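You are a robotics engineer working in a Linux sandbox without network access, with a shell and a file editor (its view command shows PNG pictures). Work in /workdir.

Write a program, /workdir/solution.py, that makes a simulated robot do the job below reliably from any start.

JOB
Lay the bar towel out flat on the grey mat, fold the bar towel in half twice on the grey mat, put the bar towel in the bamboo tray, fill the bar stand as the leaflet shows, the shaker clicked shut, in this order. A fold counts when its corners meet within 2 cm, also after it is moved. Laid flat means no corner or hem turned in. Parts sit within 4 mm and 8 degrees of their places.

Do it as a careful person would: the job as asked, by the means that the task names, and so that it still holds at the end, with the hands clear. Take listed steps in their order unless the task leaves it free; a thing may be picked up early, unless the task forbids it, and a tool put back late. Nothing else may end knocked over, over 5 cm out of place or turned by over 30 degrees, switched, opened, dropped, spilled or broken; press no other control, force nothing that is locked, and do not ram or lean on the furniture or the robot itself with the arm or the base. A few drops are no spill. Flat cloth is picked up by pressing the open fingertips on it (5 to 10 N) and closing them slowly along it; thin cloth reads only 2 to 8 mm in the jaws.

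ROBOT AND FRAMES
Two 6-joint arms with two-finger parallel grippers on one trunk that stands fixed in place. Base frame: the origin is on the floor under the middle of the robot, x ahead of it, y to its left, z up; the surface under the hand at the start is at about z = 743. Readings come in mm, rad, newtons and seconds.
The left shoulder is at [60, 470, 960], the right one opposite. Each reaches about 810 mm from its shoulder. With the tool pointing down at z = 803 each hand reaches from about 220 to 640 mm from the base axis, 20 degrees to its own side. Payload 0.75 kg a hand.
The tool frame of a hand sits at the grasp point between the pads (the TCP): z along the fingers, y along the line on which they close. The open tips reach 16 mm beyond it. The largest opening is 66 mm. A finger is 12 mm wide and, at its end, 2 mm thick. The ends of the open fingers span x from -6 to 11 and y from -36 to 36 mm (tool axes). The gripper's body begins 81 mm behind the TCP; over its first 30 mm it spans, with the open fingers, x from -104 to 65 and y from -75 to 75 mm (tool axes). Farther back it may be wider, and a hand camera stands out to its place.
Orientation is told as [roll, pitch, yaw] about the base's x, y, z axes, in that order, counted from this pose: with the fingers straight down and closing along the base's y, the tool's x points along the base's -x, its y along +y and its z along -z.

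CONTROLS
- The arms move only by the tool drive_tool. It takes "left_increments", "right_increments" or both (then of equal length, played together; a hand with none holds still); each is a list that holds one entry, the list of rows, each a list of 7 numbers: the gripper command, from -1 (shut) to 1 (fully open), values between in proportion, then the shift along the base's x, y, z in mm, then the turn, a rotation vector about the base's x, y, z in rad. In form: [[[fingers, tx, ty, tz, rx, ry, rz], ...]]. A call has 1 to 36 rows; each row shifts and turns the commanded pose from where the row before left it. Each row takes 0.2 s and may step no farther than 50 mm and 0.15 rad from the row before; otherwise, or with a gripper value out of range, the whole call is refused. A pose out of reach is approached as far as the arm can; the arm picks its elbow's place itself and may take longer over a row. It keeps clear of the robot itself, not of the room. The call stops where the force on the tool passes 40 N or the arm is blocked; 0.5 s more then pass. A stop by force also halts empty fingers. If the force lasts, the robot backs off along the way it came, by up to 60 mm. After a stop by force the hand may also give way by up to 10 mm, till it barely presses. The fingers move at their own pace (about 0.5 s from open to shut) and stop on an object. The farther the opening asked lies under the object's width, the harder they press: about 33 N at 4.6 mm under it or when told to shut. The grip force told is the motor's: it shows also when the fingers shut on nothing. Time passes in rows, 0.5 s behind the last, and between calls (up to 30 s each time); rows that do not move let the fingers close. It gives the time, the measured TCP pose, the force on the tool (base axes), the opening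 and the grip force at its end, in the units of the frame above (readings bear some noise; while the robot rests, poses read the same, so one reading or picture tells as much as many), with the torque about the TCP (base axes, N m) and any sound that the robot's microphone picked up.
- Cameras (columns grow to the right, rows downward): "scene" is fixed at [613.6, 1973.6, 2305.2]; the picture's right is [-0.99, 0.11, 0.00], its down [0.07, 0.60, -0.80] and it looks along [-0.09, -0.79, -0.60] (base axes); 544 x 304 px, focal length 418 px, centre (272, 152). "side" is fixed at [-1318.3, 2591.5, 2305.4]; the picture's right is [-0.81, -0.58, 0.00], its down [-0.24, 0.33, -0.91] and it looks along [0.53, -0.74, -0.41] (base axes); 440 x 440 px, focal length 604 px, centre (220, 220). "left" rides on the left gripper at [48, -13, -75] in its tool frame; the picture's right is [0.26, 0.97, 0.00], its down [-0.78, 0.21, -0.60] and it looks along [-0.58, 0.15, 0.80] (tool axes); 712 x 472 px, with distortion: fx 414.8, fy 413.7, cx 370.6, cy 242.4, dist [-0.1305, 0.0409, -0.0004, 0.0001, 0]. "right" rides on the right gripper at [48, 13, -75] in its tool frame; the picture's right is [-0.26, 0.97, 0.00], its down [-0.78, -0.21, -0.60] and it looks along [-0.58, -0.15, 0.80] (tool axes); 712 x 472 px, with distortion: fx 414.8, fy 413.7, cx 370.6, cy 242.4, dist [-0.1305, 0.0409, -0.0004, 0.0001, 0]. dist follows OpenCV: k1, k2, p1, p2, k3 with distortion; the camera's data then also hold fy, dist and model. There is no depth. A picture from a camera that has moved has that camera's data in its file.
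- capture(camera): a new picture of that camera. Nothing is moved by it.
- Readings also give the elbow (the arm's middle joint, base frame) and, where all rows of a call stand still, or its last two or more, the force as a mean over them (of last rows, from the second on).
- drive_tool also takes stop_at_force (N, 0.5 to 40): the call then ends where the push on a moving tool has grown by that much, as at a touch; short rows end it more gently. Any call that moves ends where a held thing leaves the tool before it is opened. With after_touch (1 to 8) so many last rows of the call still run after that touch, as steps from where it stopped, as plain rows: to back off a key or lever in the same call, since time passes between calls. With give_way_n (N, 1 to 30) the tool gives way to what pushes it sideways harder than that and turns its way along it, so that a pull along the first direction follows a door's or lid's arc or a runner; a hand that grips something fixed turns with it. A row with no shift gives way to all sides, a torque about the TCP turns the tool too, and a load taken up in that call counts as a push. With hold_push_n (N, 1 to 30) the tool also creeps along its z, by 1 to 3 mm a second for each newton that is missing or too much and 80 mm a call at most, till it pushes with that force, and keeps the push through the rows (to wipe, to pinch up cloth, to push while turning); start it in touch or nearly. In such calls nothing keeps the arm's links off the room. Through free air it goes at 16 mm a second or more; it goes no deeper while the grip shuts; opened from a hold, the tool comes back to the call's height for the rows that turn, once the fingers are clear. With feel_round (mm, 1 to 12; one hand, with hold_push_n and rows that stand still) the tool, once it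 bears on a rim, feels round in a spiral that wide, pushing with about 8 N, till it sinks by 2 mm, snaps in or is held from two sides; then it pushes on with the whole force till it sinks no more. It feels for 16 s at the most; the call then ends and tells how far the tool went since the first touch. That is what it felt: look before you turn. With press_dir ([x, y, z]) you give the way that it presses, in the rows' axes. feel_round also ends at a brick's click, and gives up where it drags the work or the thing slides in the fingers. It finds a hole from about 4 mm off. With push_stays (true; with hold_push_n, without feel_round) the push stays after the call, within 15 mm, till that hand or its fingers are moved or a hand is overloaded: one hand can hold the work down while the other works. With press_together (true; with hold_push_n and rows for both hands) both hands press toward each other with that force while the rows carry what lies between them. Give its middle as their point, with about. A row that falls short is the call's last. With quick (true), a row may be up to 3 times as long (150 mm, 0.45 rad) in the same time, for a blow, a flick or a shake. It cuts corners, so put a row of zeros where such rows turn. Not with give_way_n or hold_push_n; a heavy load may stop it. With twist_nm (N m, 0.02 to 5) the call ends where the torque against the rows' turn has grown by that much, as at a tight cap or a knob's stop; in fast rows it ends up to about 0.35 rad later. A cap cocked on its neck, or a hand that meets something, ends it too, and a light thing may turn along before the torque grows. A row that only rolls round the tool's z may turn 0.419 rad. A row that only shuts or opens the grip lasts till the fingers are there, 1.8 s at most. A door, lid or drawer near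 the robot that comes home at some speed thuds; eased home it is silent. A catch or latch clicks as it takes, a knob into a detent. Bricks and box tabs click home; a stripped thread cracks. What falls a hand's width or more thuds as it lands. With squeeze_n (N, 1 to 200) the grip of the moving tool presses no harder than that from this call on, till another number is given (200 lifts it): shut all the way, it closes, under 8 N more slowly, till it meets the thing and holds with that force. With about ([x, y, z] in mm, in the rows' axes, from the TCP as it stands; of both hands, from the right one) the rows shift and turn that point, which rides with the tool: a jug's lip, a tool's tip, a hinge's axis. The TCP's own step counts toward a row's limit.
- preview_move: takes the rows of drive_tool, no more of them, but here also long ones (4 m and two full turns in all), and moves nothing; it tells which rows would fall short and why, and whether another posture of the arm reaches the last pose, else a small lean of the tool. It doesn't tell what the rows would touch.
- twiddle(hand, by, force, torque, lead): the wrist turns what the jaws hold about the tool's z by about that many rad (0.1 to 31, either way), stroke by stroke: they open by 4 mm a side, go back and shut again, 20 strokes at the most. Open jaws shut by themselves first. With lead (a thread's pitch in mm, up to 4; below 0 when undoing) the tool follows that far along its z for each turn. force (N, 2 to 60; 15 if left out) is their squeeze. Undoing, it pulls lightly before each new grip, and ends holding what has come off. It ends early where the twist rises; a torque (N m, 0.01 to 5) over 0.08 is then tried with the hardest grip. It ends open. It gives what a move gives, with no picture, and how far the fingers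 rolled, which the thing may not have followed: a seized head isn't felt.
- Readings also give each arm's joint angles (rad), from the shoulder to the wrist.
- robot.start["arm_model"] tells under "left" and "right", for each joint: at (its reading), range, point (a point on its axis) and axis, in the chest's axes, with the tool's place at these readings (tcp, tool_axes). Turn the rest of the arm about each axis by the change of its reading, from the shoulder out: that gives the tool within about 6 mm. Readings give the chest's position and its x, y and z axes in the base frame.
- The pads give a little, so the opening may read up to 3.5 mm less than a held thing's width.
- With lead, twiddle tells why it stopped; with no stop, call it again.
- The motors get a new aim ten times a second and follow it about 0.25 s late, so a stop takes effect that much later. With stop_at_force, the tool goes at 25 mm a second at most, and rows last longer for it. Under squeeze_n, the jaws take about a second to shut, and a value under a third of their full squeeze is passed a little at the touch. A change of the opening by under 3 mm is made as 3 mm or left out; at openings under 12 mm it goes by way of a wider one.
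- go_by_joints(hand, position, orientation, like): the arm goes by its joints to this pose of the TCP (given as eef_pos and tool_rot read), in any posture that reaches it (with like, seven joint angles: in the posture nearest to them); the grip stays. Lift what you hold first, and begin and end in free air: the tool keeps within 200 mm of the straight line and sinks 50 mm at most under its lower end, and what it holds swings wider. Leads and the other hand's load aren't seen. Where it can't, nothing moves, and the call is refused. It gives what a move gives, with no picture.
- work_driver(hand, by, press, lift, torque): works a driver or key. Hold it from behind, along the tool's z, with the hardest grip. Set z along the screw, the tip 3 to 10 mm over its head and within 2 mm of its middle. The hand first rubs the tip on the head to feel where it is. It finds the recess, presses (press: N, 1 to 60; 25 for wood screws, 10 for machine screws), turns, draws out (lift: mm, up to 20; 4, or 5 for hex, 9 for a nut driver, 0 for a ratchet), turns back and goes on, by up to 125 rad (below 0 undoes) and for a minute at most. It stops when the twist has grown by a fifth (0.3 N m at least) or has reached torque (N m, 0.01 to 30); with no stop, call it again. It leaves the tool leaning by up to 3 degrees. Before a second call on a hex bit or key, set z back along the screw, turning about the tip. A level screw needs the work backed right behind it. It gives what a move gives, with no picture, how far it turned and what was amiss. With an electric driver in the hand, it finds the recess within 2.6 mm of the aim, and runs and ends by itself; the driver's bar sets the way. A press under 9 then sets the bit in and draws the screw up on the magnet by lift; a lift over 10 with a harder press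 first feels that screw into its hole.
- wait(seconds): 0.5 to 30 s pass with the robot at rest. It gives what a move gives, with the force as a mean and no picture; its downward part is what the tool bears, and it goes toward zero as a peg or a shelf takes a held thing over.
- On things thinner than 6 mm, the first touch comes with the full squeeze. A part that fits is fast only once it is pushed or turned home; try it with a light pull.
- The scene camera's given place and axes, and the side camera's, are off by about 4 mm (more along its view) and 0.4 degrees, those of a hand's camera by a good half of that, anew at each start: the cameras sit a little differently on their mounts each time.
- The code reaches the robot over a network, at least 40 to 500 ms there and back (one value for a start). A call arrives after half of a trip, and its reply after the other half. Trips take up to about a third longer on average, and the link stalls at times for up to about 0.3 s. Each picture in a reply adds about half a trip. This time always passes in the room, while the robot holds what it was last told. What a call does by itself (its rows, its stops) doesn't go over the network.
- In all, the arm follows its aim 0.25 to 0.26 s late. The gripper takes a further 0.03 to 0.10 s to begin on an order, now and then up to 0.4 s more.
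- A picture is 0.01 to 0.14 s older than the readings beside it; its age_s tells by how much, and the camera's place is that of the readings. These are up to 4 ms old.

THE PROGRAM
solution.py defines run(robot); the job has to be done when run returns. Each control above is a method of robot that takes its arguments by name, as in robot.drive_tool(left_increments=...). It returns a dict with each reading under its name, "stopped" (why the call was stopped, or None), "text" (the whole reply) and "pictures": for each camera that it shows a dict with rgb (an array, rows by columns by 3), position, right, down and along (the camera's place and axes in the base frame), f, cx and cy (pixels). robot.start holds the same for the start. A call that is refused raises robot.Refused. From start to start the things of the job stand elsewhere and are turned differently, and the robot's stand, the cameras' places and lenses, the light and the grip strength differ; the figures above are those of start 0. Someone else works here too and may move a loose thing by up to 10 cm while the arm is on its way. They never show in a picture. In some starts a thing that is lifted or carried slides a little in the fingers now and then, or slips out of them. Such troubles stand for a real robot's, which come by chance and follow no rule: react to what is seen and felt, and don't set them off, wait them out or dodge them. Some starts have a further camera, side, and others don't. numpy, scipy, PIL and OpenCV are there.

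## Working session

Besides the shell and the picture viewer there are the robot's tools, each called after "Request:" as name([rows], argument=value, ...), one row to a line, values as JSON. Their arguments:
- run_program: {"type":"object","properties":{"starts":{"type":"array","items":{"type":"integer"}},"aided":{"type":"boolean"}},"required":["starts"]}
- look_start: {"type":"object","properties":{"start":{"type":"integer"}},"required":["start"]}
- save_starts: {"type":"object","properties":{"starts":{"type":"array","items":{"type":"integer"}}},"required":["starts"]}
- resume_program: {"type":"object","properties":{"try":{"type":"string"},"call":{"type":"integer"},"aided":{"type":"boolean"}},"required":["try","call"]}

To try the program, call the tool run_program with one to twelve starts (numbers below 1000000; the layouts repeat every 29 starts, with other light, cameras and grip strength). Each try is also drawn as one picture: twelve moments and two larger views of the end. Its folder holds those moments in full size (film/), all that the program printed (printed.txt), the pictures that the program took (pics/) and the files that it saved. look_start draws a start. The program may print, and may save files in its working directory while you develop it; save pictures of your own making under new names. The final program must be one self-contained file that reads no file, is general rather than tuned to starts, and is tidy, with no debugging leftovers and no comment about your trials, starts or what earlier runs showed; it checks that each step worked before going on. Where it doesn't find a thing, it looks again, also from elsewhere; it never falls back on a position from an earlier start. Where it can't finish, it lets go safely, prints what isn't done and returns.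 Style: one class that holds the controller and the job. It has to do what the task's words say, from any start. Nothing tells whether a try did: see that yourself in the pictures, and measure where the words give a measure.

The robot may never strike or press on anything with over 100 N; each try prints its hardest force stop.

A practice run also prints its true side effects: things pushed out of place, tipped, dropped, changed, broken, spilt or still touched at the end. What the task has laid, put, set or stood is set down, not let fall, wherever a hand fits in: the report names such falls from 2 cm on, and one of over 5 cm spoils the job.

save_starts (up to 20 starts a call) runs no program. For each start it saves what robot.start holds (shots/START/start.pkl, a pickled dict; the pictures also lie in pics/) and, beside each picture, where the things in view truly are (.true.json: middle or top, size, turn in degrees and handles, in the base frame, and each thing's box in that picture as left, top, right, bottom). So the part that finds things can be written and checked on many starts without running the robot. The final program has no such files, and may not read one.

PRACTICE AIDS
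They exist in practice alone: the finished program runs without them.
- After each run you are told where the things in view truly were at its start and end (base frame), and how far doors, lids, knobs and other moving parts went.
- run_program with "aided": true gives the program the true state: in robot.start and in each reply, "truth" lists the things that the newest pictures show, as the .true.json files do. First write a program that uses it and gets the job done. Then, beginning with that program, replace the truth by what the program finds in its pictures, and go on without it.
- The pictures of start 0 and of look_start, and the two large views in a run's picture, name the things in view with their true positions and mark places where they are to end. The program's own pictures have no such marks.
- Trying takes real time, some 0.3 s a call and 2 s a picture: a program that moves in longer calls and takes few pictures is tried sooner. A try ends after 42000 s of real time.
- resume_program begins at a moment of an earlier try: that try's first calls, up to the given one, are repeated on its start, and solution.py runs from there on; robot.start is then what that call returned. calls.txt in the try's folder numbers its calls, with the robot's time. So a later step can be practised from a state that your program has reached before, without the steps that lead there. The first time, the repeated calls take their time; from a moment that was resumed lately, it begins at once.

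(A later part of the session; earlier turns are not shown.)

```bash
cd /workdir && cat src/10_arm.py src/20_calib.py
```

```text
class Bartender:
    """Controls the two arms and does the job."""

    def __init__(self, robot):
        self.robot = robot
        self.now = robot.start
        self.arm = {hand: self.read_arm(robot.start, hand) for hand in HANDS}
        self.error = {hand: np.zeros(len(ARM_ERROR)) for hand in HANDS}
        self.slack = {hand: np.zeros(6) for hand in HANDS}
        self.opening = {hand: FULL_OPENING for hand in HANDS}
        self.mount = {hand: self.read_mount(robot.start, hand) for hand in HANDS}
        self.finger_shadow = {}
        self.mat = None
        self.mat_yaw = 0.0
        self.dice = np.random.default_rng(0)
        self.inset = {}
        self.parts = {}
        self.tray = None
        self.stand = None
        self.seated = []
        self.held = None
        self.clicks = 0
        #INIT

    # ------------------------------------------------------------------ kinematics

    @staticmethod
    def read_arm(start, hand):
        model = start["arm_model"][hand]
        chest = np.array(start["chest position"])
        return {"at": np.array(model["at"])[JOINTS], "range": np.array(model["range"])[JOINTS],
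                "points": np.array(model["point"])[JOINTS] + chest, "axes": unit(np.array(model["axis"])[JOINTS]),
                "tcp": np.array(model["tcp"]) + chest,
                "tool": Rotation.from_matrix(np.array(model["tool_axes"]).T).as_matrix()}

    @staticmethod
    def read_pose(reply, hand):
        rotation = Rotation.from_euler("xyz", reply[hand + "_tool_rot"]).as_matrix() @ FINGERS_DOWN
        return np.array(reply[hand + "_eef_pos"], float), rotation

    def read_mount(self, start, hand):
        picture = start["pictures"][hand]
        position, rotation = self.read_pose(start, hand)
        axes = Rotation.from_matrix(np.c_[picture["right"], picture["down"], picture["along"]]).as_matrix()
        return rotation.T @ (picture["position"] - position), rotation.T @ axes

    def chain(self, hand, joints):
        """The arm as its motors tell it: TCP, tool rotation, and a point and the axis of each joint."""
        arm = self.arm[hand]
        steps = turn(arm["axes"] * (joints - arm["at"])[:, None])
        rotation, shift = np.eye(3), np.zeros(3)
        points, axes = np.empty((6, 3)), np.empty((6, 3))
        for i, step in enumerate(steps):
            points[i] = rotation @ arm["points"][i] + shift
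            axes[i] = rotation @ arm["axes"][i]
            rotation = rotation @ step
            shift = points[i] - rotation @ arm["points"][i]
        return rotation @ arm["tcp"] + shift, rotation @ arm["tool"], points, axes

    def weight_torque(self, hand, joints):
        _, rotation, points, axes = self.chain(hand, joints)
        centres = np.array([points[1:3].mean(0), points[[2, 4]].mean(0), points[4] + rotation @ [10, 0, 80]])
        borne = np.array([0.8, 0.7, 0.8]) * (np.arange(6)[:, None] <= [1, 2, 5])
        lever = borne @ centres - borne.sum(1)[:, None] * points
        return 9.81e-3 * (lever[:, 0] * axes[:, 1] - lever[:, 1] * axes[:, 0])

    def invert(self, hand, pose, joints):
        """Refine joint angles at which the chain nearly takes a pose."""
        for _ in range(2):
            position, rotation, points, axes = self.chain(hand, joints)
            miss = np.r_[(pose[0] - position) / 300, turn_vector(pose[1] @ rotation.T)]
            jacobian = np.c_[np.cross(axes, position - points) / 300, axes]
            joints = joints + np.linalg.solve(jacobian @ jacobian.T + 2e-3 * np.eye(6), jacobian @ miss)
        return joints

    def joints(self, hand):
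        return self.invert(hand, self.read_pose(self.now, hand), np.array(self.now[hand + "_joint angles"])[JOINTS])

    def true_pose(self, hand, joints, error=None, torque=None):
        error = self.error[hand] if error is None else error
        torque = self.weight_torque(hand, joints) if torque is None else torque
        position, rotation, _, _ = self.chain(hand, joints + error[:6] + error[6:12] * torque)
        return position + error[12:], rotation

    def pose(self, hand):
        return self.true_pose(hand, self.joints(hand))

    def tip(self, hand):
        position, rotation = self.pose(hand)
        return position + rotation @ TIP

    def shoulder(self, hand):
        return self.arm[hand]["points"][1]

    def outward(self, hand, point):
        """Heading from a hand's shoulder to a point."""
        return bearing(np.asarray(point)[:2] - self.shoulder(hand)[:2])

    def posture(self, hand, pose, near=None):
        """Closed-form joint angles with the elbow up, and the forearm rolled least or nearest to given angles."""
        arm = self.arm[hand]
        shoulder, elbow, wrist = arm["points"][[1, 2, 4]]
        upper, lower = norm(elbow - shoulder), norm(wrist - elbow)

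        def arm_angles(span):
            length = norm(span)
            lift = np.arccos((upper ** 2 + length ** 2 - lower ** 2) / (2 * upper * length))
            bend = np.arccos((length ** 2 - upper ** 2 - lower ** 2) / (2 * upper * lower))
            return np.array([arm["axes"][0, 2] * bearing(span), np.arccos(span[2] / length) - lift, bend])

        span = pose[0] - norm(arm["tcp"] - wrist) * pose[1][:, 2] - shoulder
        if not 130 < norm(span) < upper + lower - (7 if near is None else 2):
            return None
        joints = np.r_[arm["at"][:3] + arm_angles(span) - arm_angles(wrist - shoulder), 0, 0, 0]
        _, rotation, _, axes = self.chain(hand, joints)
        frame = np.c_[axes[3], axes[4], np.cross(axes[3], axes[4])]
        m = frame.T @ pose[1] @ rotation.T @ frame
        roll, pitch, spin = np.arctan2(m[1, 0], -m[2, 0]), np.arccos(min(m[0, 0], 1)), np.arctan2(m[0, 1], m[0, 2])
        if abs(wrap(roll - (0 if near is None else near[3]))) > np.pi / 2:
            roll, pitch, spin = wrap(roll + np.pi), -pitch, wrap(spin + np.pi)
        joints[3:] = roll, pitch, spin * np.sign(axes[3] @ axes[5])
        return joints

    def reach(self, hand, pose, near=None):
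        """Joint readings at which the hand truly takes a pose, or None if it cannot with ease."""
        error = self.error[hand]
        joints = self.posture(hand, (pose[0] - error[12:], pose[1]), near)
        low, high = (self.arm[hand]["range"] + [0.1, -0.1]).T
        if joints is None or (joints < low).any() or (joints > high).any():
            return None
        exact = self.invert(hand, (pose[0] - error[12:], pose[1]), joints)
        return exact - error[:6] - error[6:12] * self.weight_torque(hand, exact)

    def aloft(self, hand, point, rotation=None):
        """A pose at a point in the air, tipped outward no more than it takes to get there."""
        point = np.asarray(point, float)
        outward = self.outward(hand, point)
        for tilt in np.arange(0.0, 1.3, 0.05):
            tipped = turn(tilt * compass(outward - np.pi / 2)) @ (attitude(outward) if rotation is None else rotation)
            if self.reach(hand, (point + 8 * unit(point - self.shoulder(hand)), tipped)) is not None:
                break
        return point, tipped

    # ------------------------------------------------------------------ motion

    def gap(self, hand):
        return self.now[hand + "_finger_gap"]

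    def force(self, hand):
        return np.array(self.now.get(hand + "_mean force", self.now[hand + "_contact_force"]))

    def drive(self, steps, openings=None, **options):
        """Send rows of (shift, turn) for one or both hands. Tells why they were stopped, if they were."""
        rows, before = {}, {hand: self.joints(hand) for hand in steps}
        for hand, step in steps.items():
            wanted = np.broadcast_to((openings or {}).get(hand, self.opening[hand]), len(step))
            rows[hand] = np.c_[np.clip(wanted / FULL_OPENING * 2 - 1, -1, 1), step]
            self.opening[hand] = float(wanted[-1])
        for first in range(0, max(map(len, rows.values())), 36):
            batch = {hand + "_increments": [row[first:first + 36].tolist()] for hand, row in rows.items()}
            self.now = self.robot.drive_tool(**batch, **options)
            self.clicks += any(sound in str(self.now.get("heard")) for sound in ("snap", "click"))
            if self.now["stopped"]:
                break
        for hand, joints in before.items():
            moved = self.joints(hand) - joints
            self.slack[hand] = np.where(np.abs(moved) > 0.008, np.sign(moved), self.slack[hand])
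        return self.now["stopped"]

    def aim_of(self, hand, joints, slack):
        """The commanded pose that holds the joints there, against their friction and the arm's weight."""
        torque = self.weight_torque(hand, joints)
        return self.chain(hand, joints + slack * (JOINT_PLAY + LOAD_PLAY * np.abs(torque)) - JOINT_GIVE * torque)[:2]

    def follow(self, tracks, openings=None, **options):
        """Lead the joints through equally long lists of angles, taking up their play on the way."""
        steps, slack = {}, dict(self.slack)
        for hand, track in tracks.items():
            last = self.joints(hand)
            aims = [self.aim_of(hand, last, slack[hand])]
            for joints in track:
                slack[hand] = np.clip(slack[hand] + (joints - last) * 4 / JOINT_PLAY, -1, 1)
                aims.append(self.aim_of(hand, joints, slack[hand]))
                last = joints
            steps[hand] = increments(aims)
        sizes = [np.maximum(norm(step[:, :3]) / 49, norm(step[:, 3:]) / 0.147) for step in steps.values()]
        pieces = np.max(sizes, axis=0).astype(int) + 1
        stopped = self.drive({hand: np.repeat(step / pieces[:, None], pieces, axis=0) for hand, step in steps.items()},
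                             {hand: np.repeat(row, pieces) for hand, row in (openings or {}).items()}, **options)
        self.slack = slack
        return stopped

    def glide(self, paths, step=35.0, **options):
        """Move hands in straight lines through equally long lists of poses, by about step each row."""
        last = {hand: self.pose(hand) for hand in paths}
        tracks = {hand: [self.joints(hand)] for hand in paths}
        for poses in zip(*paths.values()):
            legs = {hand: (pose[0] - last[hand][0], turn_vector(pose[1] @ last[hand][1].T))
                    for hand, pose in zip(paths, poses)}
            count = int(max(max(norm(shift) / step, norm(spin) / max(0.13, step / 330)) for shift, spin in legs.values())) + 1
            for hand, (shift, spin) in legs.items():
                for part in np.arange(1, count + 1) / count:
                    pose = last[hand][0] + part * shift, turn(part * spin) @ last[hand][1]
                    joints = self.reach(hand, pose, tracks[hand][-1])
                    if joints is None and part < 1:
                        nearer = pose[0] + 12 * unit(self.shoulder(hand) - pose[0])
                        joints = self.reach(hand, (nearer, pose[1]), tracks[hand][-1])
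                    if joints is None:
                        raise Trouble(f"the {hand} hand cannot reach {np.round(pose[0])}")
                    tracks[hand].append(joints)
            last = dict(zip(paths, poses))
        return self.follow({hand: track[1:] for hand, track in tracks.items()}, **options)

    def swing(self, goals, **options):
        """Move hands through free air by evenly turning their joints."""
        ends, count = {}, 1
        for hand, pose in goals.items():
            ends[hand] = self.reach(hand, pose)
            if ends[hand] is None:
                raise Trouble(f"the {hand} hand cannot reach {np.round(pose[0])}")
            count = max(count, int(np.abs(ends[hand] - self.joints(hand)).max() / 0.14) + 1,
                        int(norm(pose[0] - self.pose(hand)[0]) / 40) + 1)
        return self.follow({hand: np.linspace(self.joints(hand), end, count + 1)[1:] for hand, end in ends.items()},
                           **options)

    def settle(self, goals, within=1.5, tries=3):
        """Correct what the soft joints left undone."""
        for _ in range(tries):
            off = {hand: [pose] for hand, pose in goals.items() if norm(self.pose(hand)[0] - pose[0]) > within}
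            if not off:
                return
            self.glide(off)

    def shift(self, hands, offset, **options):
        poses = {hand: self.pose(hand) for hand in hands}
        return self.glide({hand: [(pose[0] + offset, pose[1])] for hand, pose in poses.items()}, **options)

    def set_fingers(self, hands, opening, rows):
        for _ in range(2):
            ramps = {hand: np.linspace(self.gap(hand), opening, rows + 1)[1:] for hand in hands}
            if not self.drive({hand: np.zeros((rows, 6)) for hand in hands}, ramps):
                return

    def pause(self, seconds):
        self.now = self.robot.wait(seconds=seconds)

    # ------------------------------------------------------------------ cameras and calibration

    def look(self, hand):
        """A picture from a hand's camera, with the camera's corrected place."""
        view = dict(self.robot.capture(camera=hand)["pictures"][hand])
        view.update(hand=hand, joints=self.joints(hand), gap=self.gap(hand))
        view["torque"] = self.weight_torque(hand, view["joints"])
        return self.place_view(view)

    def place_view(self, view, error=None):
        position, rotation = view["tool"] = self.true_pose(view["hand"], view["joints"], error, view["torque"])
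        eye, axes = self.mount[view["hand"]]
        view.update(eye=position + rotation @ eye, axes=rotation @ axes)
        return view

    def viewing_pose(self, hand, target, rotation, distance, row=-0.15):
        """The pose in which a camera has the target before it; row shifts the target down the picture."""
        eye, axes = self.mount[hand]
        return target - rotation @ (eye + axes @ unit([0.0, row, 1.0]) * distance), rotation

    @staticmethod
    def crests(strength, normals, where):
        """Sub-pixel places and normals of the pixels at which strength peaks across its normal."""
        rows, columns = np.nonzero(where)
        pixels, normal, middle = np.c_[columns, rows].astype(float), normals[where], strength[where]
        before, after = sample(strength, pixels - normal), sample(strength, pixels + normal)
        peak = (middle > before) & (middle >= after)
        pixels += normal * (0.5 * (before - after) / (before + after - 2 * middle - 1e-6))[:, None]
        return pixels[peak], normal[peak]

    def mat_marks(self, view):
        """Pixels and normals of the mat's border (normal toward the wood) and of its white cross."""
        image = cv2.GaussianBlur(view["rgb"].astype(np.float32), (0, 0), 1.2)
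        light = image.mean(2)
        orange = image[..., 0] - image[..., 2]
        warmth = orange / (3 * light + 15)
        grey = ((warmth < 0.075) & (light > 90) & (image[..., 1] > 0.93 * light)).astype(np.float32)

        slope = np.dstack([cv2.Sobel(orange, -1, 1, 0), cv2.Sobel(orange, -1, 0, 1)]) / 8
        border, out = self.crests(norm(slope), unit(slope), norm(slope) > 5)
        keep = ((sample(grey, border - 4 * out) > 0.9) & (sample(grey, border - 9 * out) > 0.9)
                & (sample(warmth, border + 4 * out) > 0.1) & (sample(light, border + 4 * out) > 65))
        border, out = border[keep], out[keep]

        xx, yy, xy = (cv2.Sobel(light, -1, *order) / 4 for order in ((2, 0), (0, 2), (1, 1)))
        ridge = np.hypot((xx - yy) / 2, xy) - (xx + yy) / 2
        cross, over = self.crests(ridge, compass(0.5 * np.arctan2(-2 * xy, yy - xx))[..., :2], (ridge > 1) & (grey > 0))
        keep = np.ones(len(cross), bool)
        for step in (7, 11):
            beside = np.array([cross - step * over, cross + step * over])
            shade = sample(light, beside)
            keep &= (sample(light, cross) > shade.max(0) + 5) & (np.ptp(shade, axis=0) < 10)
            keep &= sample(grey, beside).min(0) > 0.9
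        pixels, normals = np.r_[border, cross[keep]], np.r_[out, over[keep]]
        inside = np.flatnonzero(in_picture(view, pixels, 7))[::5]
        return pixels[inside], normals[inside], inside < len(border)

    def mat_lines(self, view):
        """For each mark: its ray, the mat axis across its line, the line's offset, and its place on the table."""
        if "marks" not in view:
            view["marks"] = self.mat_marks(view)
        pixels, normals, is_border = view["marks"]
        places = on_level(view, pixels, MAT_Z)
        along = unit(on_level(view, pixels + normals[:, ::-1] * [-1, 1], MAT_Z) - places)
        across = np.cross(UP, along) @ turn(self.mat_yaw * UP)
        axis = np.abs(across).argmax(1)
        facing = across[np.arange(len(axis)), axis]
        keep = (np.abs(facing) > 0.95) & (rays(view, pixels)[:, 2] < -0.2)
        offset = is_border * np.sign(facing) * MAT_HALF[axis]
        return lens_rays(view, pixels)[keep], axis[keep], offset[keep], places[keep]

    def find_mat(self, views):
        """A rough middle of the mat: the place that most marks agree on."""
        _, axis, offset, places = map(np.concatenate, zip(*map(self.mat_lines, views)))
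        middle = []
        for i, span in enumerate(((300, 560), (-200, 200))):
            votes = (places[:, i] - offset)[axis == i]
            choices = np.arange(*span, 5.0)
            support = np.exp(-((votes - choices[:, None]) / 25) ** 2).sum(1)
            if support.max() < 30:
                return None
            middle.append(choices[support.argmax()])
        return at_height(middle, MAT_Z)

    def fit_mount(self, hand, views):
        """Find how a camera sits on its hand from the outline of the open fingers."""
        bright = np.percentile([view["rgb"].max(2) for view in views], 70, axis=0).astype(np.float32)
        self.finger_shadow[hand] = grow(bright < 0.6 * np.percentile(bright, 80), 3)
        bright = cv2.GaussianBlur(bright, (0, 0), 1)
        half = views[0]["gap"] / 2
        edges = np.concatenate([(FINGER_EDGES + [0, half, 0]) * [1, side, 1] for side in (-1, 1)])
        cores = np.repeat([[3, -half, 8], [3, half, 8]], len(FINGER_EDGES), axis=0)
        points = np.linspace(edges[:, 0], edges[:, 1], 12, axis=1)
        eye, axes = self.mount[hand]

        def camera(change):
            return dict(views[0], eye=eye + 3.0 * change[:3], axes=turn(0.004 * change[3:]) @ axes)

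        change = np.zeros(6)
        for width, scale in ((40, 10.0), (20, 3.0), (5, 1.0)):
            pixels = project(camera(change), points)
            out = unit(pixels[:, -1] - pixels[:, 0])[:, ::-1] * [-1, 1]
            out *= np.sign(((pixels[:, 0] - project(camera(change), cores)) * out).sum(1))[:, None]
            steps = np.arange(-width, width, 0.25)
            profile = sample(bright, pixels[:, :, None] + steps[:, None] * out[:, None, None])
            found = pixels + steps[(profile[..., 6:] - profile[..., :-6]).argmax(2) + 3][..., None] * out[:, None]
            change = least_squares(lambda c: np.r_[soften(
                ((project(camera(c), points) - found) * out[:, None]).sum(2).ravel(), scale), c], change).x
        self.mount[hand] = camera(change)["eye"], camera(change)["axes"]

    def fit_arms(self, views):
        """Find the arms' errors and the mat's place from pictures of the mat. Tells the share of marks that fit."""
        size = len(ARM_ERROR)

        def adopt(values):
            self.error = {hand: values[i * size:(i + 1) * size] * ARM_ERROR for i, hand in enumerate(HANDS)}
            self.mat, self.mat_yaw = at_height(values[-3:-1] * 100, MAT_Z), values[-1] * 0.05
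            for view in views:
                self.place_view(view)

        def misses(values):
            adopt(values)
            frame, result = turn(self.mat_yaw * UP), []
            for view, (ray, axis, offset) in zip(views, marks):
                eye, ray = (view["eye"] - self.mat) @ frame, ray @ view["axes"].T @ frame
                aside = offset - eye[axis]
                result.append(view["f"] * (ray[np.arange(len(axis)), axis] * eye[2] + ray[:, 2] * aside)
                              / np.hypot(aside, eye[2]))
            return np.concatenate(result)

        values = np.r_[self.error["left"] / ARM_ERROR, self.error["right"] / ARM_ERROR, self.mat[:2] / 100,
                       self.mat_yaw / 0.05]
        for gate, scale in ((70, 15.0), (20, 3.0), (6, 1.5)):
            marks = []
            for view in views:
                ray, axis, offset, places = self.mat_lines(view)
                local = ((places - self.mat) @ turn(self.mat_yaw * UP))[:, :2]
                near = (np.abs(local[np.arange(len(axis)), axis] - offset) < gate) & (np.abs(local) < MAT_HALF + gate).all(1)
                marks.append((ray[near], axis[near], offset[near]))
            values = least_squares(lambda v: np.r_[0.15 * soften(misses(v), scale), v[:-3], v[-1]], values,
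                                   max_nfev=12).x
        fits = np.abs(misses(values)) < 2
        return fits.sum() / max(len(fits), 50 * len(views))

    def resting_pose(self, hand):
        return np.array([330.0, SIDE[hand] * 330.0, 1010.0]), attitude(-SIDE[hand] * 0.7, 0.1)

    def calibrate(self):
        """Look at the mat from many sides to learn where the hands truly are."""
        for y, lean in ((170, -0.1), (260, 0.2), (130, -0.3)):
            self.swing({hand: (np.array([340.0, SIDE[hand] * y, 1010.0]), attitude(-SIDE[hand] * 0.9, lean))
                        for hand in HANDS})
            self.mat = self.find_mat([self.look(hand) for hand in HANDS])
            if self.mat is not None:
                break
        else:
            raise Trouble("the grey mat is not to be seen")
        # Hand places from the mat's middle (ahead, outward, up), the view's heading beside it, and the lean.
        stations = ((-140, 250, 200, 0.0, 0.0), (-130, 430, 220, 0.0, 0.1), (0, 400, 200, 0.1, 0.0),
                    (110, 400, 220, 0.0, 0.0), (100, 270, 200, -0.2, 0.0), (0, 270, 290, 0.2, -0.2),
                    (20, 130, 200, -0.6, 0.0), (-40, 150, 190, 0.0, 0.5), (-120, 100, 260, 0.4, -0.1),
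                    (-150, 20, 170, 0.3, 0.1), (-60, 50, 90, 0.0, 0.3), (-110, 150, 260, -0.2, 0.4))
        views = []
        for rise in (0, 30):
            for hand in HANDS:
                self.swing({OTHER[hand]: self.resting_pose(OTHER[hand])})
                for x, y, z, aside, lean in stations:
                    position = self.mat + [x, SIDE[hand] * y, z + rise]
                    heading = bearing(self.mat - position) + SIDE[hand] * aside
                    poses = [(position, attitude(heading, lean + more)) for more in (0, 0.2, 0.4)]
                    poses = [pose for pose in poses if self.reach(hand, pose) is not None]
                    if poses:
                        self.swing({hand: poses[0]})
                        views.append(self.look(hand))
                self.fit_mount(hand, [view for view in views if view["hand"] == hand])
            if self.fit_arms(views) > 0.7:
                return
        raise Trouble("the arms could not be calibrated on the mat")
```

```bash
cd /workdir && cat src/30_cloth_vision.py src/90_main.py
```

```text
    # ------------------------------------------------------------------ seeing the towel

    def look_at(self, hand, target, heading, distance=450.0):
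        """A picture of a place, as steeply from above as the arm allows, between its open fingers."""
        for lean in np.arange(-0.1, 0.95, 0.1):
            pose = self.viewing_pose(hand, target, attitude(heading, lean), distance)
            if self.reach(hand, pose) is not None:
                break
        self.opening[hand] = FULL_OPENING
        self.swing({hand: pose})
        return self.look(hand)

    def see_towel(self, view):
        """Add to a view what it shows of the towel on the table: its patch of the chart and its outline's corners."""
        seen = view["seen"] = chart(view, ~self.finger_shadow[view["hand"]], CLOTH_Z) > 0.99
        view["tint"] = np.minimum(chart(view, magenta(view["rgb"]), CLOTH_Z), 0.5)
        least = np.interp(chart(view, view["rgb"][..., 1], CLOTH_Z), [140, 210], [0.33, 0.2])
        purple = grow(grow((view["tint"] > least) & seen, -1), 1)
        towel = view["towel"] = ndimage.binary_fill_holes(largest_patch(grow(grow(purple, 9), -9)))
        view.update(middle=None, corners=[])
        if towel.sum() > 1500:
            view["middle"] = chart_points(np.argwhere(towel), CLOTH_Z).mean(0)
            view["outline"] = outline(towel, CLOTH_Z)
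            view["free"] = on_chart(grow(seen, -4), view["outline"]) > 0.5
            view["corners"] = list(self.outline_corners(view))
        return view

    @staticmethod
    def outline_corners(view):
        """The towel's own corners, lying flat, score high: square, straight, with a stripe along one side."""
        points = view["outline"]
        ahead, behind = np.roll(points, -22, 0) - points, np.roll(points, 22, 0) - points
        angles = (bearing(behind.T) - bearing(ahead.T)) % (2 * np.pi)
        sharpest = (angles < 2.4) & (angles == ndimage.minimum_filter1d(angles, 31, mode="wrap"))
        for i in np.flatnonzero(sharpest & ndimage.minimum_filter1d(view["free"], 41, mode="wrap")):
            lines = [fit_line(points[(i + way * np.arange(5, 35)) % len(points)]) for way in (1, -1)]
            middles, sides, scatter = map(np.array, zip(*lines))
            point = meet(middles, sides)[0]
            point = point if norm(point - points[i]) < 6 else points[i]
            steps = np.arange(4.0, 38.0)[:, None]
            patch = on_chart(view["tint"], point + steps[:, None] * sides[0] + steps * sides[1])
            likeness, long, margin = max(
                (correlation(turned, -np.exp(-((steps.T - margin - off) / 4.5) ** 2) + 0 * steps), long, margin)
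                for long, turned in enumerate((patch, patch.T)) for margin in STRIPE_MARGINS for off in (-1, 0, 1))
            yield {"point": point, "inward": turn(angles[i] / 2 * UP) @ unit(ahead[i]), "long": sides[long],
                   "short": sides[1 - long], "margin": margin,
                   "like": likeness, "cos": sides[0] @ sides[1], "scatter": scatter,  #DBG
                   "score": likeness - abs(sides[0] @ sides[1]) / 2 - scatter.max() / 6}

    @staticmethod
    def stripe_direction(view, around, radius):
        """The way that the towel's stripes mostly run near a point."""
        cells = np.argwhere(grow(view["towel"], -5))
        cells = tuple(cells[norm(chart_points(cells, around[2]) - around) < radius].T)
        slope = [ndimage.gaussian_filter(view["tint"], 2, order)[cells] for order in ((1, 0), (0, 1))]
        return compass(np.angle(((slope[0] + 1j * slope[1]) ** 2).sum()) / 2 + np.pi / 2)

    def find_towel(self):
        """A view that has the towel in its middle, wherever on the table it lies."""
        for x, y, heading in ((-30, -120, 1.3), (160, -360, 0.1), (0, 100, 1.3), (-40, -400, -0.3), (220, -100, 0.7),
                              (200, -560, -0.3)):
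            view = self.see_towel(self.look_at("right", self.mat + [x, y, 0], heading))
            if view["middle"] is not None:
                beside = view["middle"][1] < self.mat[1] - 270
                heading = self.outward("right", view["middle"]) if beside else 1.3
                view = self.see_towel(self.look_at("right", view["middle"], heading))
            if view["middle"] is not None:
                return view
        raise Trouble("the towel is not to be seen")

    def measure_towel(self, views):
        """How the towel lies, from two views from opposite sides: its rectangle, and how far each corner falls short."""
        one, other = views
        covered = (one["towel"] | ~one["seen"]) & (other["towel"] | ~other["seen"]) & (one["towel"] | other["towel"])
        if covered.sum() < 3000:
            return None
        points = chart_points(np.argwhere(covered), CLOTH_Z)
        middle, axes, size = rectangle(points)
        blunt = size.sum() / 2 - ((points - middle) @ axes @ [[1, 1, -1, -1], [1, -1, 1, -1], [0, 0, 0, 0]]).max(0)
        self.say('RECT', size.round(), blunt.max().round()); self.tw()  #DBG
        return {"points": points, "middle": middle, "axes": axes, "size": size, "blunt": blunt}

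    @staticmethod
    def lies_as(towel, size, within):
        return towel is not None and (np.abs(towel["size"] - size) < within).all() and towel["blunt"].max() < 11

    def check_fold(self, towel, size, within=10):
        """Pass on a folded towel whose outline leaves no room for corners that lie apart."""
        if not self.lies_as(towel, size, within):
            raise Trouble("the corners of the folded towel do not meet")
        return towel

    def inspect_corner(self, hand, place):
        """Look closely at the corner of the towel's outline that lies near a place."""
        corners = self.see_towel(self.look_at(hand, place - [0, SIDE[hand] * 10, 0], -SIDE[hand] * 1.2, 260))["corners"]
        return max((corner for corner in corners if norm(corner["point"] - place) < 70),
                   key=lambda corner: 30 * corner["score"] - norm(corner["point"] - place),
                   default={"point": place, "score": -1.0})

    def inspect_hems(self, towel):
        """The corners of the laid towel's near (-1) and far (1) hem, by hand."""
        points = towel["points"]
        return {way: {hand: self.inspect_corner(hand, points[(points @ towel["axes"] @ [way, SIDE[hand], 0]).argmax()])
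                      for hand in HANDS} for way in (-1, 1)}

    def lies_flat(self, towel, hems):
        """Whether all four corners lie open where those of the whole towel belong, square on the mat."""
        corners = [hem[hand] for hem in hems.values() for hand in HANDS]
        points = np.array([corner["point"] for corner in corners])
        offsets = np.abs((points - points.mean(0)) @ towel["axes"])[:, :2] - TOWEL_HALF
        self.say('flat?', [round(100 * c['score']) for c in corners], np.abs(offsets).max().round())  #DBG
        return (self.lies_as(towel, 2 * TOWEL_HALF, 8) and min(corner["score"] for corner in corners) > FLAT_CORNER
                and np.abs(offsets).max() < 10 and (np.abs(points - self.mat)[:, :2] < MAT_HALF).all())

    def find_edge(self, hand, corner, along, inward, inset):
        """The point on a straight side of the towel at some distance from a corner of its outline, from a close look."""
        view = self.see_towel(self.look_at(hand, corner + inset / 2 * along, -SIDE[hand] * 1.25, 280))
        if view["middle"] is not None:
            points = on_level(view, project(view, view["outline"][view["free"]]), CLOTH_Z + 1) - corner
            run, depth = (points[norm(points) < 150] @ np.c_[along, inward]).T
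            end = run[depth < 70].min(initial=np.inf)
            side = depth[(np.abs(run - end - max(inset, 24)) < 12) & (depth < 70)]
            if len(side) > 5:
                return corner + (end + inset) * along + np.median(side) * inward
        raise Trouble("the towel's edge is not where it should be")

    def survey_mat(self):
        """Look at the mat from both sides. Tells how the towel lies."""
        goals = {}
        for hand in HANDS:
            for back in range(0, 160, 8):
                goals[hand] = self.mat + [-75, SIDE[hand] * (320 + back), 370 - back / 3], attitude(-SIDE[hand] * np.pi / 2)
                if self.reach(hand, goals[hand]) is not None:
                    break
        self.opening = dict.fromkeys(HANDS, FULL_OPENING)
        self.swing(goals)
        return self.measure_towel([self.see_towel(self.look(hand)) for hand in HANDS])

    def survey_strip(self, begin, length):
        """Look at the strip's left part, which begins near a point. Tells the pose of its far left corner."""
        view = self.see_towel(self.look_at("left", at_height(begin + [0, length / 2, 0], CLOTH_Z), -1.45, 220 + 0.6 * length))
        view["towel"][:, :int(begin[1] - CHART_ORIGIN[1])] = False
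        self.swing({"left": self.resting_pose("left")})
        strip = self.check_fold(self.measure_towel([view, view]), [TOWEL_HALF[0] - 2, length], [12, 45])
        return strip["middle"] + strip["axes"][:, :2] @ strip["size"] / 2, strip["axes"]

    def see_tray(self, view):
        """The best match in a view for the tray's rim, a thin bright line on wood: its strength, middle and yaw."""
        light = cv2.GaussianBlur(np.log(chart(view, view["rgb"][..., 1], TRAY_RIM_Z) + 15), (0, 0), 1.2)
        wood = (view["rgb"][..., 0] > 1.2 * view["rgb"][..., 2]) & ~self.finger_shadow[view["hand"]]
        layers = np.dstack([light, chart(view, wood, TRAY_RIM_Z)])[::2, ::2]
        half = np.round((TRAY_HALF + 3) / 2).astype(int)
        matches = []
        for degrees in np.arange(-90, 90, 1.5):
            warp = cv2.getRotationMatrix2D((175, 125), -degrees, 1) + [[0, 0, 25], [0, 0, 75]]
            light, wood = np.moveaxis(cv2.warpAffine(layers, warp, (400, 400)), 2, 0)
            sides = []
            for axis in (0, 1):
                ridge = light - np.maximum(np.roll(light, 3, axis), np.roll(light, -3, axis))
                line = ndimage.uniform_filter1d(np.clip(ridge / 0.1, 0, 1) * wood, 2 * half[1 - axis] - 12, 1 - axis)
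                sides += [np.roll(line, way * half[axis], axis) for way in (1, -1)]
            match = np.sort(sides, axis=0)[:3].mean(0)
            row, column = np.unravel_index(match.argmax(), match.shape)
            cell = 2 * cv2.invertAffineTransform(warp) @ [column, row, 1]
            matches.append((match.max(), chart_points(cell[None, ::-1], TRAY_Z)[0], np.radians(degrees)))
        return max(matches, key=lambda match: match[0])

    def find_tray(self):
        """Note the pose of the tray's floor, with y along its long sides."""
        for x, y, heading in ((-60, -400, -0.5), (-60, -400, 0.6), (60, -420, 0.0), (-40, -520, -0.3), (0, -280, 0.6)):
            view = self.look_at("right", self.mat + [x, y, 0], heading, 480)
            strength, middle, yaw = self.see_tray(view)
            self.say('tray', strength, middle, yaw)  #DBG
            if strength > 0.3:
                self.tray = middle, turn(yaw * UP)
                return
        raise Trouble("the bamboo tray is not to be seen")

    def survey_tray(self):
        return self.measure_towel([self.see_towel(self.look_at("right", self.tray[0], heading, 330)) for heading in (-1.5, 1.5)])

    # ------------------------------------------------------------------ the job

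    def clear_hands(self):
        self.set_fingers(HANDS, FULL_OPENING, 3)
        self.clear_hand()
        self.swing({hand: self.resting_pose(hand) for hand in HANDS})

    def work(self):
        undone = {"the towel is not folded and in the tray": self.put_towel_away,
                  "the bar stand is not filled": self.fill_stand}
        try:
            self.calibrate()
            self.survey_bar()
            for message, step in list(undone.items()):
                step()
                del undone[message]
        except (Trouble, self.robot.Refused) as trouble:
            print(f"Not done: {', and '.join(undone)}, because {trouble}.")
        self.clear_hands()


def run(robot):
    Bartender(robot).work()
```

```bash
cd /workdir && cat src/40_towel.py
```

```text
    # ------------------------------------------------------------------ handling cloth

    def ground(self, point):
        """Height of cloth that lies at a place."""
        return CLOTH_Z if (np.abs(point - self.mat)[:2] < MAT_HALF + 10).all() else TABLE_Z + 1

    def first_clear(self, hand, choices, rises):
        """The first of several lists of poses that is in reach, also some way up and down, and has room."""
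        best, most, shape = None, -np.inf, hand_shape(FULL_OPENING)
        for poses in choices:
            if all(self.reach(hand, raised(pose, rise)) is not None for pose in poses for rise in rises):
                room = min(self.room(placed(pose, shape)) for pose in poses)
                if room > 12:
                    return poses
                if room > most + 1:
                    best, most = poses, room
        if most < 0:
            raise Trouble(f"the {hand} hand cannot get at the towel")
        return best

    def touch_pose(self, hand, point, heading):
        """Both fingertips level at a point, closing across heading or nearly so."""
        choices = sorted((2 * abs(skew) + 0.7 * abs(lean) + 1.5 * back, heading + skew + np.pi * back, lean)
                         for skew in np.linspace(-0.6, 0.6, 7) for lean in np.linspace(-0.5, 0.7, 25) for back in (0, 1))
        return self.first_clear(hand, ([(point - attitude(way, lean) @ lowest_tip(lean), attitude(way, lean))]
                                       for _, way, lean in choices), (-10, 70))[0]

    def facing(self, hand, tip, roll=0.0):
        """A pose that faces the other hand with the fingertips at a point, tipped as far as need be."""
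        axis = unit([-SIDE[hand], -np.clip((tip[2] - CLOTH_Z - 20) / 40, 0, 2), 0])
        rotations = [turn(tilt * axis) @ turn([0, -roll, 0]) @ attitude(-SIDE[hand] * np.pi / 2, 0.1)
                     for tilt in sorted(np.arange(-0.4, 1.5, 0.05), key=abs)]
        return self.first_clear(hand, [[(tip - rotation @ TIP, rotation)] for rotation in rotations], (-5, 12))[0]

    def pair(self, middle, half, roll=0.0):
        return {hand: self.facing(hand, middle + [0, SIDE[hand] * half, 0], roll) for hand in HANDS}

    def span(self):
        return norm(self.tip("left") - self.tip("right"))

    def check_hold(self, hands):
        if self.now["stopped"]:
            self.set_fingers(hands, 0, 1)
        for hand in hands:
            if self.gap(hand) < CLOTH_GAP:
                raise Trouble(f"the towel is not in the {hand} hand")

    def come_down(self, goals, opening):
        """Bring the fingertips from above to just over the cloth."""
        self.opening.update({hand: opening for hand in goals})
        self.swing({hand: raised(pose, 70) for hand, pose in goals.items()})
        for rise in (14, 4):
            self.glide({hand: [raised(pose, rise)] for hand, pose in goals.items()}, 30)

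    def rise(self, hands, height):
        count = int(height / 20) + 1
        self.drive(dict.fromkeys(hands, np.tile([0, 0, height / count, 0, 0, 0], (count, 1))))

    def close_on_cloth(self, steps, openings):
        """Press the fingertips down, close them slowly along the cloth and lift it a little."""
        if self.drive(steps, dict.fromkeys(steps, openings), **pressing(PINCH_FORCE)):
            self.set_fingers(steps, 0, 3)
        self.rise(steps, 30)
        self.say('pinch', {h: self.gap(h) for h in steps})  #DBG

    def pinch(self, goals, opening=PLEAT):
        """Gather a pleat of the uppermost layer."""
        self.come_down(goals, opening)
        ramp = np.r_[[opening] * 4, np.arange(opening - 10, 2, -10), 0, 0]
        self.close_on_cloth(dict.fromkeys(goals, np.zeros((len(ramp), 6))), ramp)

    def edge_path(self, hand, edge, inward, thickness, bite):
        """Poses for a grip at an edge: while the fingers close, one holds the cloth down and the other scrapes it up."""
        along = np.cross(inward, UP)
        heading = bearing(along * (along @ (edge - self.shoulder(hand))))
        return self.first_clear(hand, (
            [edge_pose(edge + bite * inward, inward, attitude(heading, lean), thickness, opening)
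             for opening in edge_openings(bite)]
            for lean in sorted(np.linspace(-0.4, 0.8, 25), key=abs)), (-10, 70))

    def take_edge(self, hand, path, bite):
        openings = edge_openings(bite)
        self.come_down({hand: path[0]}, openings[0])
        self.close_on_cloth({hand: increments(path)}, openings[1:])

    def carry(self, stations, step=30.0):
        """Lead the hands that hold the towel through a list of poses by hand."""
        stopped = self.glide({hand: [poses[hand] for poses in stations] for hand in stations[0]}, step)
        self.check_hold(stations[0])
        if stopped:
            raise Trouble("the hands were stopped while they carried the towel")

    def tauten(self, middle, half):
        """Lift the towel to a place and part the hands, but not against taut cloth. Tells half of their distance."""
        self.carry([self.pair(middle, min(self.span() / 2, half) - 12)])
        stopped = self.glide({hand: [pose] for hand, pose in self.pair(middle, half).items()}, stop_at_force=18)
        self.check_hold(HANDS)
        self.say('taut', self.span(), 2 * half, bool(stopped), self.force('left'), self.force('right'))  #DBG
        return min(half, self.span() / 2 + (0 if stopped else 4))

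    def let_go(self, hands):
        """Open the fingers, but wide only once they have left the cloth."""
        self.set_fingers(hands, 20, 2)
        rows = np.tile([0, 0, 14, 0, 0, 0], (5, 1))
        self.drive(dict.fromkeys(hands, rows), dict.fromkeys(hands, [20, 20, 24, 45, FULL_OPENING]))

    def leave_towel(self):
        """Lower the towel onto the table if a hand still has it, let go, and bring both hands to rest."""
        holding = [hand for hand in HANDS if self.opening[hand] == 0 and self.gap(hand) >= CLOTH_GAP]
        for hand in sorted(HANDS, key=lambda hand: hand in holding):
            if hand in holding[-1:]:
                if self.tip(hand)[2] > CLOTH_Z + 130:
                    self.trail(hand)
                self.shift([hand], min(0, TRAY_RIM_Z + 20 - self.tip(hand)[2]) * UP)
            self.let_go([hand])
            self.swing({hand: self.resting_pose(hand)})

    # ------------------------------------------------------------------ spreading the towel

    def corner_pose(self, hand, corner):
        point = corner["point"] + PINCH_DEPTH * corner["inward"]
        return self.touch_pose(hand, at_height(point, self.ground(point)), bearing(corner["inward"]))

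    def take_corner(self, hand, corner):
        """Take a flat corner by the edge of its long hem, which leaves no pleat, and any other across its tip."""
        for attempt in range(4):
            corner, path = corner | self.inspect_corner(hand, corner["point"]), None
            self.say('take', hand, round(corner['score'], 2))  #DBG
            if corner["score"] > FLAT_CORNER - 0.1 and attempt < 3:
                with suppress(Trouble):
                    path = self.edge_path(hand, corner["point"] + HEM_INSET * corner["long"], corner["short"], 2.0, HEM_BITE)
            if path:
                self.take_edge(hand, path, HEM_BITE)
            else:
                self.pinch({hand: self.corner_pose(hand, corner)}, FULL_OPENING)
            self.inset[hand] = HEM_INSET if path else 1.4 * PINCH_DEPTH
            if self.gap(hand) > CLOTH_GAP:
                return
            self.let_go([hand])
        raise Trouble(f"the {hand} hand does not get hold of the towel")

    def take_side(self, hand, towel, corner, axis, inset, thickness, bite):
        """Take the lying towel by a side that runs along one of its axes, at some distance from a corner (two signs).

        Tells where that side was taken.
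        """
        sides = -towel["axes"].T[:2] * np.array(corner)[:, None]
        for _ in range(3):
            edge = self.find_edge(hand, towel["middle"] - towel["size"] / 2 @ sides, sides[axis], sides[1 - axis], inset)
            self.take_edge(hand, self.edge_path(hand, edge, sides[1 - axis], thickness, bite), bite)
            if self.gap(hand) > CLOTH_GAP:
                return edge
            self.let_go([hand])
        raise Trouble(f"the {hand} hand does not get hold of the towel")

    def take_any_corner(self, view):
        """Pick the towel up with the right hand where its outline looks most like one of its corners."""
        def merit(corner):
            return corner["score"] + norm(corner["point"] - view["middle"]) / 400 + self.dice.uniform(0, 0.1)

        self.swing({"left": self.resting_pose("left")})
        middle = {"point": view["middle"], "inward": -compass(self.outward("right", view["middle"]))}
        for corner in sorted(view["corners"], key=merit, reverse=True) + [middle]:
            try:
                pose = self.corner_pose("right", corner)
            except Trouble:
                continue
            self.say('any corner', corner.get('score'))  #DBG
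            self.pinch({"right": pose}, FULL_OPENING)
            return self.check_hold(["right"])
        raise Trouble("the towel is out of reach")

    def trail(self, hand, twist=0.0):
        """Let the towel hang from one hand, then draw it over the mat so that its far end lies stretched out."""
        x, first = self.towel_place()[0] - 35, -SIDE[hand] * 125
        last = 110 if hand == "left" else -335
        position = self.pose(hand)[0]
        rotation = attitude(SIDE[hand] * (twist - np.pi / 2))
        self.swing({hand: self.aloft(hand, [min(position[0], 540), position[1], 1130], rotation)})
        for point, step in (([x, first, 1200], 45), ([x, first + 0.72 * (last - first), 880], 30), ([x, last, 845], 25)):
            self.glide({hand: [self.aloft(hand, place, rotation) for place in np.linspace(self.pose(hand)[0], point, 4)[1:]]}, step)

    def hold_diagonal(self):
        """Trail the towel by a corner, and take the corner at its far end with the left hand.

        Tells whether the long hem of that corner runs away from the robot (1) or toward it (-1).
        """
        self.take_any_corner(self.find_towel())
        for twist in (0.1, -0.2, 0.4):
            self.swing({"left": self.resting_pose("left")})
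            self.trail("right", twist)
            self.check_hold(["right"])
            held = self.tip("right")
            view = self.see_towel(self.look_at("left", at_height(held + [0, 310, 0], CLOTH_Z), -1.4))
            end = max(view["corners"], key=lambda c: c["point"][1] + 25 * c["score"], default={"point": held})
            self.say('end len', norm(end["point"] - held), 'score', end.get('score')); self.tw()  #DBG
            if norm(end["point"] - held) < 1.5 * norm(TOWEL_HALF):
                raise Trouble("the towel was not taken by a corner")
            if end["score"] > FLAT_CORNER:
                slant = np.cross(end["long"], end["short"])[2]
                break
            slant = self.stripe_direction(view, end["point"], 120)[:2].prod()
        self.take_corner("left", end)
        return 1 if slant < 0 else -1

    def hold_long_hem(self, way):
        """Lay the towel down doubled along its diagonal; the right hand then changes over to the upper flap's corner."""
        place = np.array([self.towel_place()[0], min(self.mat[1] - 40, -50), CLOTH_Z])
        half = self.tauten(place + 310 * UP, 186)
        wipes = ((70, 240), (-50, 120), (-130, 110), (-140, 280), (-140, 230), (20, 70), (120, 32))
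        self.carry([self.pair(place + [-way * x, 0, z], half) for x, z in wipes])
        self.let_go(["right"])
        held = at_height(self.tip("left"), CLOTH_Z)
        view = self.see_towel(self.look_at("right", held + [way * 150, -270, 0], 1.3, 400))

        def merit(corner):
            hem = held - corner["point"]
            return corner["score"] + unit(hem) @ corner["long"] / 2 - abs(norm(hem) - 2 * TOWEL_HALF[1] + 25) / 50

        self.say('flap', way, np.array([merit(c) for c in view["corners"]])); self.tw(); self.mark('W')  #DBG
        if max(map(merit, view["corners"]), default=-1) <= -1:
            raise Trouble("the corner of the towel's upper flap is hidden")
        self.take_corner("right", max(view["corners"], key=merit))

    def towel_place(self):
        """Where the flat towel's middle belongs: on the mat, toward where the arms reach best and away from the bar."""
        best = [414, min([-25] + [foot[1] - 280 for foot in self.parts.values()])]
        return at_height(np.clip(best, self.mat[:2] - 18, self.mat[:2] + 14), CLOTH_Z)

    def lay_out(self):
        """Let the towel hang from a long hem and draw it onto the mat, toward the robot."""
        left, right = (self.inset[hand] for hand in HANDS)
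        place = self.towel_place() + [0, (right - left) / 2, 0]
        half = self.tauten(place + [40, 0, 320], TOWEL_HALF[1] - (left + right) / 2 - 1)
        far = min(195, 615 - place[0])
        stations = ((far, 305, 0, 0), (far - 10, 265, 0, 0), (55, 160, 1, 0.1), (-45, 77, 3, 0.2), (-108, 30, 4, 0.15), (-136, 8, 4, 0.1))
        self.carry([self.pair(place + [x, 0, z], half + stretch, roll) for x, z, stretch, roll in stations], 22)
        self.say('down', self.span(), self.tip('left') - place, self.tip('right') - place, self.force('left'), self.force('right'))  #DBG
        self.let_go(HANDS)

    def take_hem(self, towel, hems):
        """Take the laid towel by the long hem whose corners lie better, past whatever is turned in at its ends."""
        def merit(way):
            lack = max(2 * TOWEL_HALF[1] - norm(hems[way]["left"]["point"] - hems[way]["right"]["point"]), 10)
            return sum(np.clip(corner["score"], 0.2, 0.72) for corner in hems[way].values()) - lack / 100

        way = max((1, -1), key=merit)
        for hand in HANDS:
            self.inset[hand] = HEM_INSET + (36 if hems[way][hand]["score"] < FLAT_CORNER - 0.1 else 0)
            self.say('hem', way, hand, self.inset[hand])  #DBG
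            self.take_side(hand, towel, (way, SIDE[hand]), 1, self.inset[hand], 2.0, HEM_BITE)

    def spread_towel(self):
        """Lay the towel out flat on the mat, however it lies now. Tells how it lies then."""
        lays = 0
        for _ in range(SPREAD_TRIES):
            try:
                towel = self.survey_mat()
                hems = self.inspect_hems(towel) if towel and len(towel["points"]) > 2.4 * TOWEL_HALF.prod() else None
                if hems and self.lies_flat(towel, hems):
                    self.mark('flat')  #DBG
                    return towel
                lays = lays + 1 if hems and lays < 5 else 0
                if lays:
                    self.take_hem(towel, hems)
                else:
                    self.hold_long_hem(self.hold_diagonal())
                self.lay_out()
                self.mark('laid')  #DBG
            except Trouble as trouble:
                self.say('Trouble:', trouble)  #DBG
                lays += 2
                self.leave_towel()
        raise Trouble("the towel does not lie flat")

    # ------------------------------------------------------------------ folding

    def fold_lengthwise(self, towel):
        """Lift the flat towel by both ends of its middle line, so that its halves fall together, and lay it down.

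        The right hand keeps its hold.
        """
        along, left, right = towel["axes"][:, 1], TOWEL_HALF[1] - 18, 27 - TOWEL_HALF[1]
        self.pinch({"left": self.touch_pose("left", towel["middle"] + left * along, bearing(-along)),
                    "right": slanted(towel["middle"] + right * along + 3 * UP, 0.65, np.pi / 2)})
        place = at_height([max(self.mat[0] - 38, 405), self.towel_place()[1]], CLOTH_Z)
        self.carry([{"left": self.facing("left", place + [x, left, z]), "right": slanted(place + [x, right, z + 3], 0.65, np.pi / 2)}
                    for x, z in ((0, 170), (60, 135), (-10, 60), (-70, 20), (-100, 6))], 20)
        self.let_go(["left"])
        self.mark('f1')  #DBG

    def slant(self, hand, tip, roll, spin=0.0, lean=0.0, yaw=0.0):
        """A slanted pose, with the fingers swung farther away from the shoulder if it takes that."""
        return self.first_clear(hand, ([slanted(tip, roll - SIDE[hand] * more, spin, lean + ahead, yaw)]
                                       for more in np.arange(0.0, 1.5, 0.05) for ahead in (0.0, 0.1)), (-8, 10))[0]

    def slide_to_middle(self):
        """Raise the strip's right end; while the left hand holds its back, the right one slides down to its middle."""
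        low, yaw = at_height(self.tip("right"), MAT_Z), 0.3
        along = compass(yaw + np.pi / 2)
        self.carry([{"right": slanted(low + rise, 0.65, np.pi / 2, 0, part * yaw)}
                    for rise, part in (([15, 3, 46], 0.3), ([75, 18, 88], 1))], 15)
        high = self.tip("right")
        beside, away = (self.slant("left", high + y * along + z * UP, -1.0, np.pi / 2, 0, yaw) for y, z in ((29, 2), (70, 55)))
        self.opening["left"] = 48
        self.swing({"left": away})
        self.glide({"left": [beside]}, 12)
        self.settle({"left": beside}, 2.5, 1)
        self.set_fingers(["left"], 0, 5)
        self.check_hold(["left"])
        self.set_fingers(["right"], 34, 2)
        self.glide({"right": [slanted(high - 8 * along - 44 * UP, 0.9, np.pi / 2, 0, yaw)]}, 10)
        self.set_fingers(["right"], 0, 5)
        self.set_fingers(["left"], 30, 2)
        self.glide({"left": [away]}, 20)
        self.carry([{"right": slanted(low + place, 0.8, spin)} for place, spin in (([58, 0, 28], 0.9), ([50, -6, 8], 0.7))], 15)

    def square_grip(self):
        """Let the strip's end rest on the lower finger, turn the right hand square to it and grip again."""
        tip = at_height(self.tip("right"), MAT_Z + 7)
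        parts, openings = np.r_[0, 0, 0, np.linspace(0, 1, 7), [1] * 7], np.r_[8, 16, 24, [30] * 7, 24, 18, 12, 6, 0, 0, 0]
        track = [self.joints("right")]
        for part, opening in zip(parts, openings):
            track.append(self.reach("right", slanted(tip, 0.8, 0.7 * (1 - part), STRIP_LEAN * part, 0, opening), track[-1]))
            if track[-1] is None:
                raise Trouble("the right hand cannot turn at the towel's end")
        self.follow({"right": track[1:]}, openings={"right": openings})
        self.check_hold(["right"])

    def lead_edge(self, stations, lean=0.0, yaw=0.0, step=20.0):
        self.carry([{"right": self.slant("right", tip, roll, 0, lean, yaw)} for tip, roll in stations], step)

    def fold_across(self):
        """Draw the strip by its right end well into that hand's reach, and turn the end over onto the other."""
        tip = self.tip("right")
        corner, axes = self.survey_strip(tip + [0, 60, 0], 280)
        across, along, _ = (corner - tip) @ axes
        bite = 2 * TOWEL_HALF[1] - along
        self.say('held', across, bite, self.gap('right')); self.look('right'); self.tw()  #DBG
        start = at_height([tip[0], self.mat[1] - MAT_HALF[1] + 14 - TOWEL_HALF[1] + bite], CLOTH_Z + 45)
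        self.lead_edge([(at_height(tip - [0, 15, 0], start[2]), 0.7), (start, 0.7)], STRIP_LEAN)
        corner, axes = self.survey_strip(start + [0, along - 150, 0], 150)
        end = corner - axes @ [across, bite, 0]
        self.say('left end', end - self.mat, bearing(axes[:, 0])); self.tw()  #DBG
        arc = ((0.12, 90), (0.35, 120), (0.6, 110), (0.85, 65), (0.97, 30), (1, 16))
        self.lead_edge([(at_height(start + part * (end - start), CLOTH_Z + z), 0.55 - 1.1 * part) for part, z in arc],
                       STRIP_LEAN, bearing(axes[:, 0]))
        self.say('flipped', self.tip('right') - end, self.gap('right')); self.look('right'); self.tw()  #DBG
        self.set_fingers(["right"], 18, 2)
        self.glide({"right": [self.slant("right", end + [0, y, z], -0.5, 0, STRIP_LEAN)
                              for y, z in ((15, 24), (35, 45), (35, 90))]}, 12)
        self.mark('f2')  #DBG
        return self.check_fold(self.survey_mat(), TOWEL_HALF - [2, 3])

    def draw_into_tray(self, towel):
        """Take the folded towel by its back and draw it over the rim, so low that its layers stay together."""
        self.swing({"left": self.resting_pose("left")})
        self.find_tray()
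        self.take_side("right", towel, (-1, -1), 0, STRIP_MIDDLE, BACK_THICK, BACK_BITE)
        self.tw()  #DBG
        tips = placed(self.tray, np.array([[0, 90, 38], [0, -60, 23], [0, -80, 6]]))
        self.lead_edge([(tip, BACK_ROLL) for tip in (at_height(self.tip("right") - [0, 10, 0], tips[0, 2]), *tips)],
                       0, bearing(self.tray[1][:, 0]), 15)
        self.drive({"right": np.tile([0, -3, 1, 0, 0, 0], (4, 1))}, {"right": [12, 20, 28, 36]})
        self.rise(["right"], 60)
        self.mark('tray')  #DBG
        self.find_tray()
        towel = self.check_fold(self.survey_tray(), TOWEL_HALF - [2, 3])
        if (np.abs((towel["points"] - self.tray[0]) @ self.tray[1])[:, :2] > TRAY_HALF + 4).any():
            raise Trouble("the towel lies on the tray's rim")

    def put_towel_away(self):
        """Spread the towel, fold it twice and put it in the tray; if a step fails, begin anew."""
        for _ in range(TOWEL_TRIES):
            try:
                self.fold_lengthwise(self.spread_towel())
                self.slide_to_middle()
                self.square_grip()
                return self.draw_into_tray(self.fold_across())
            except Trouble as trouble:
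                self.say('Trouble (towel):', trouble)  #DBG
                reason = trouble
                self.leave_towel()
        raise reason
```

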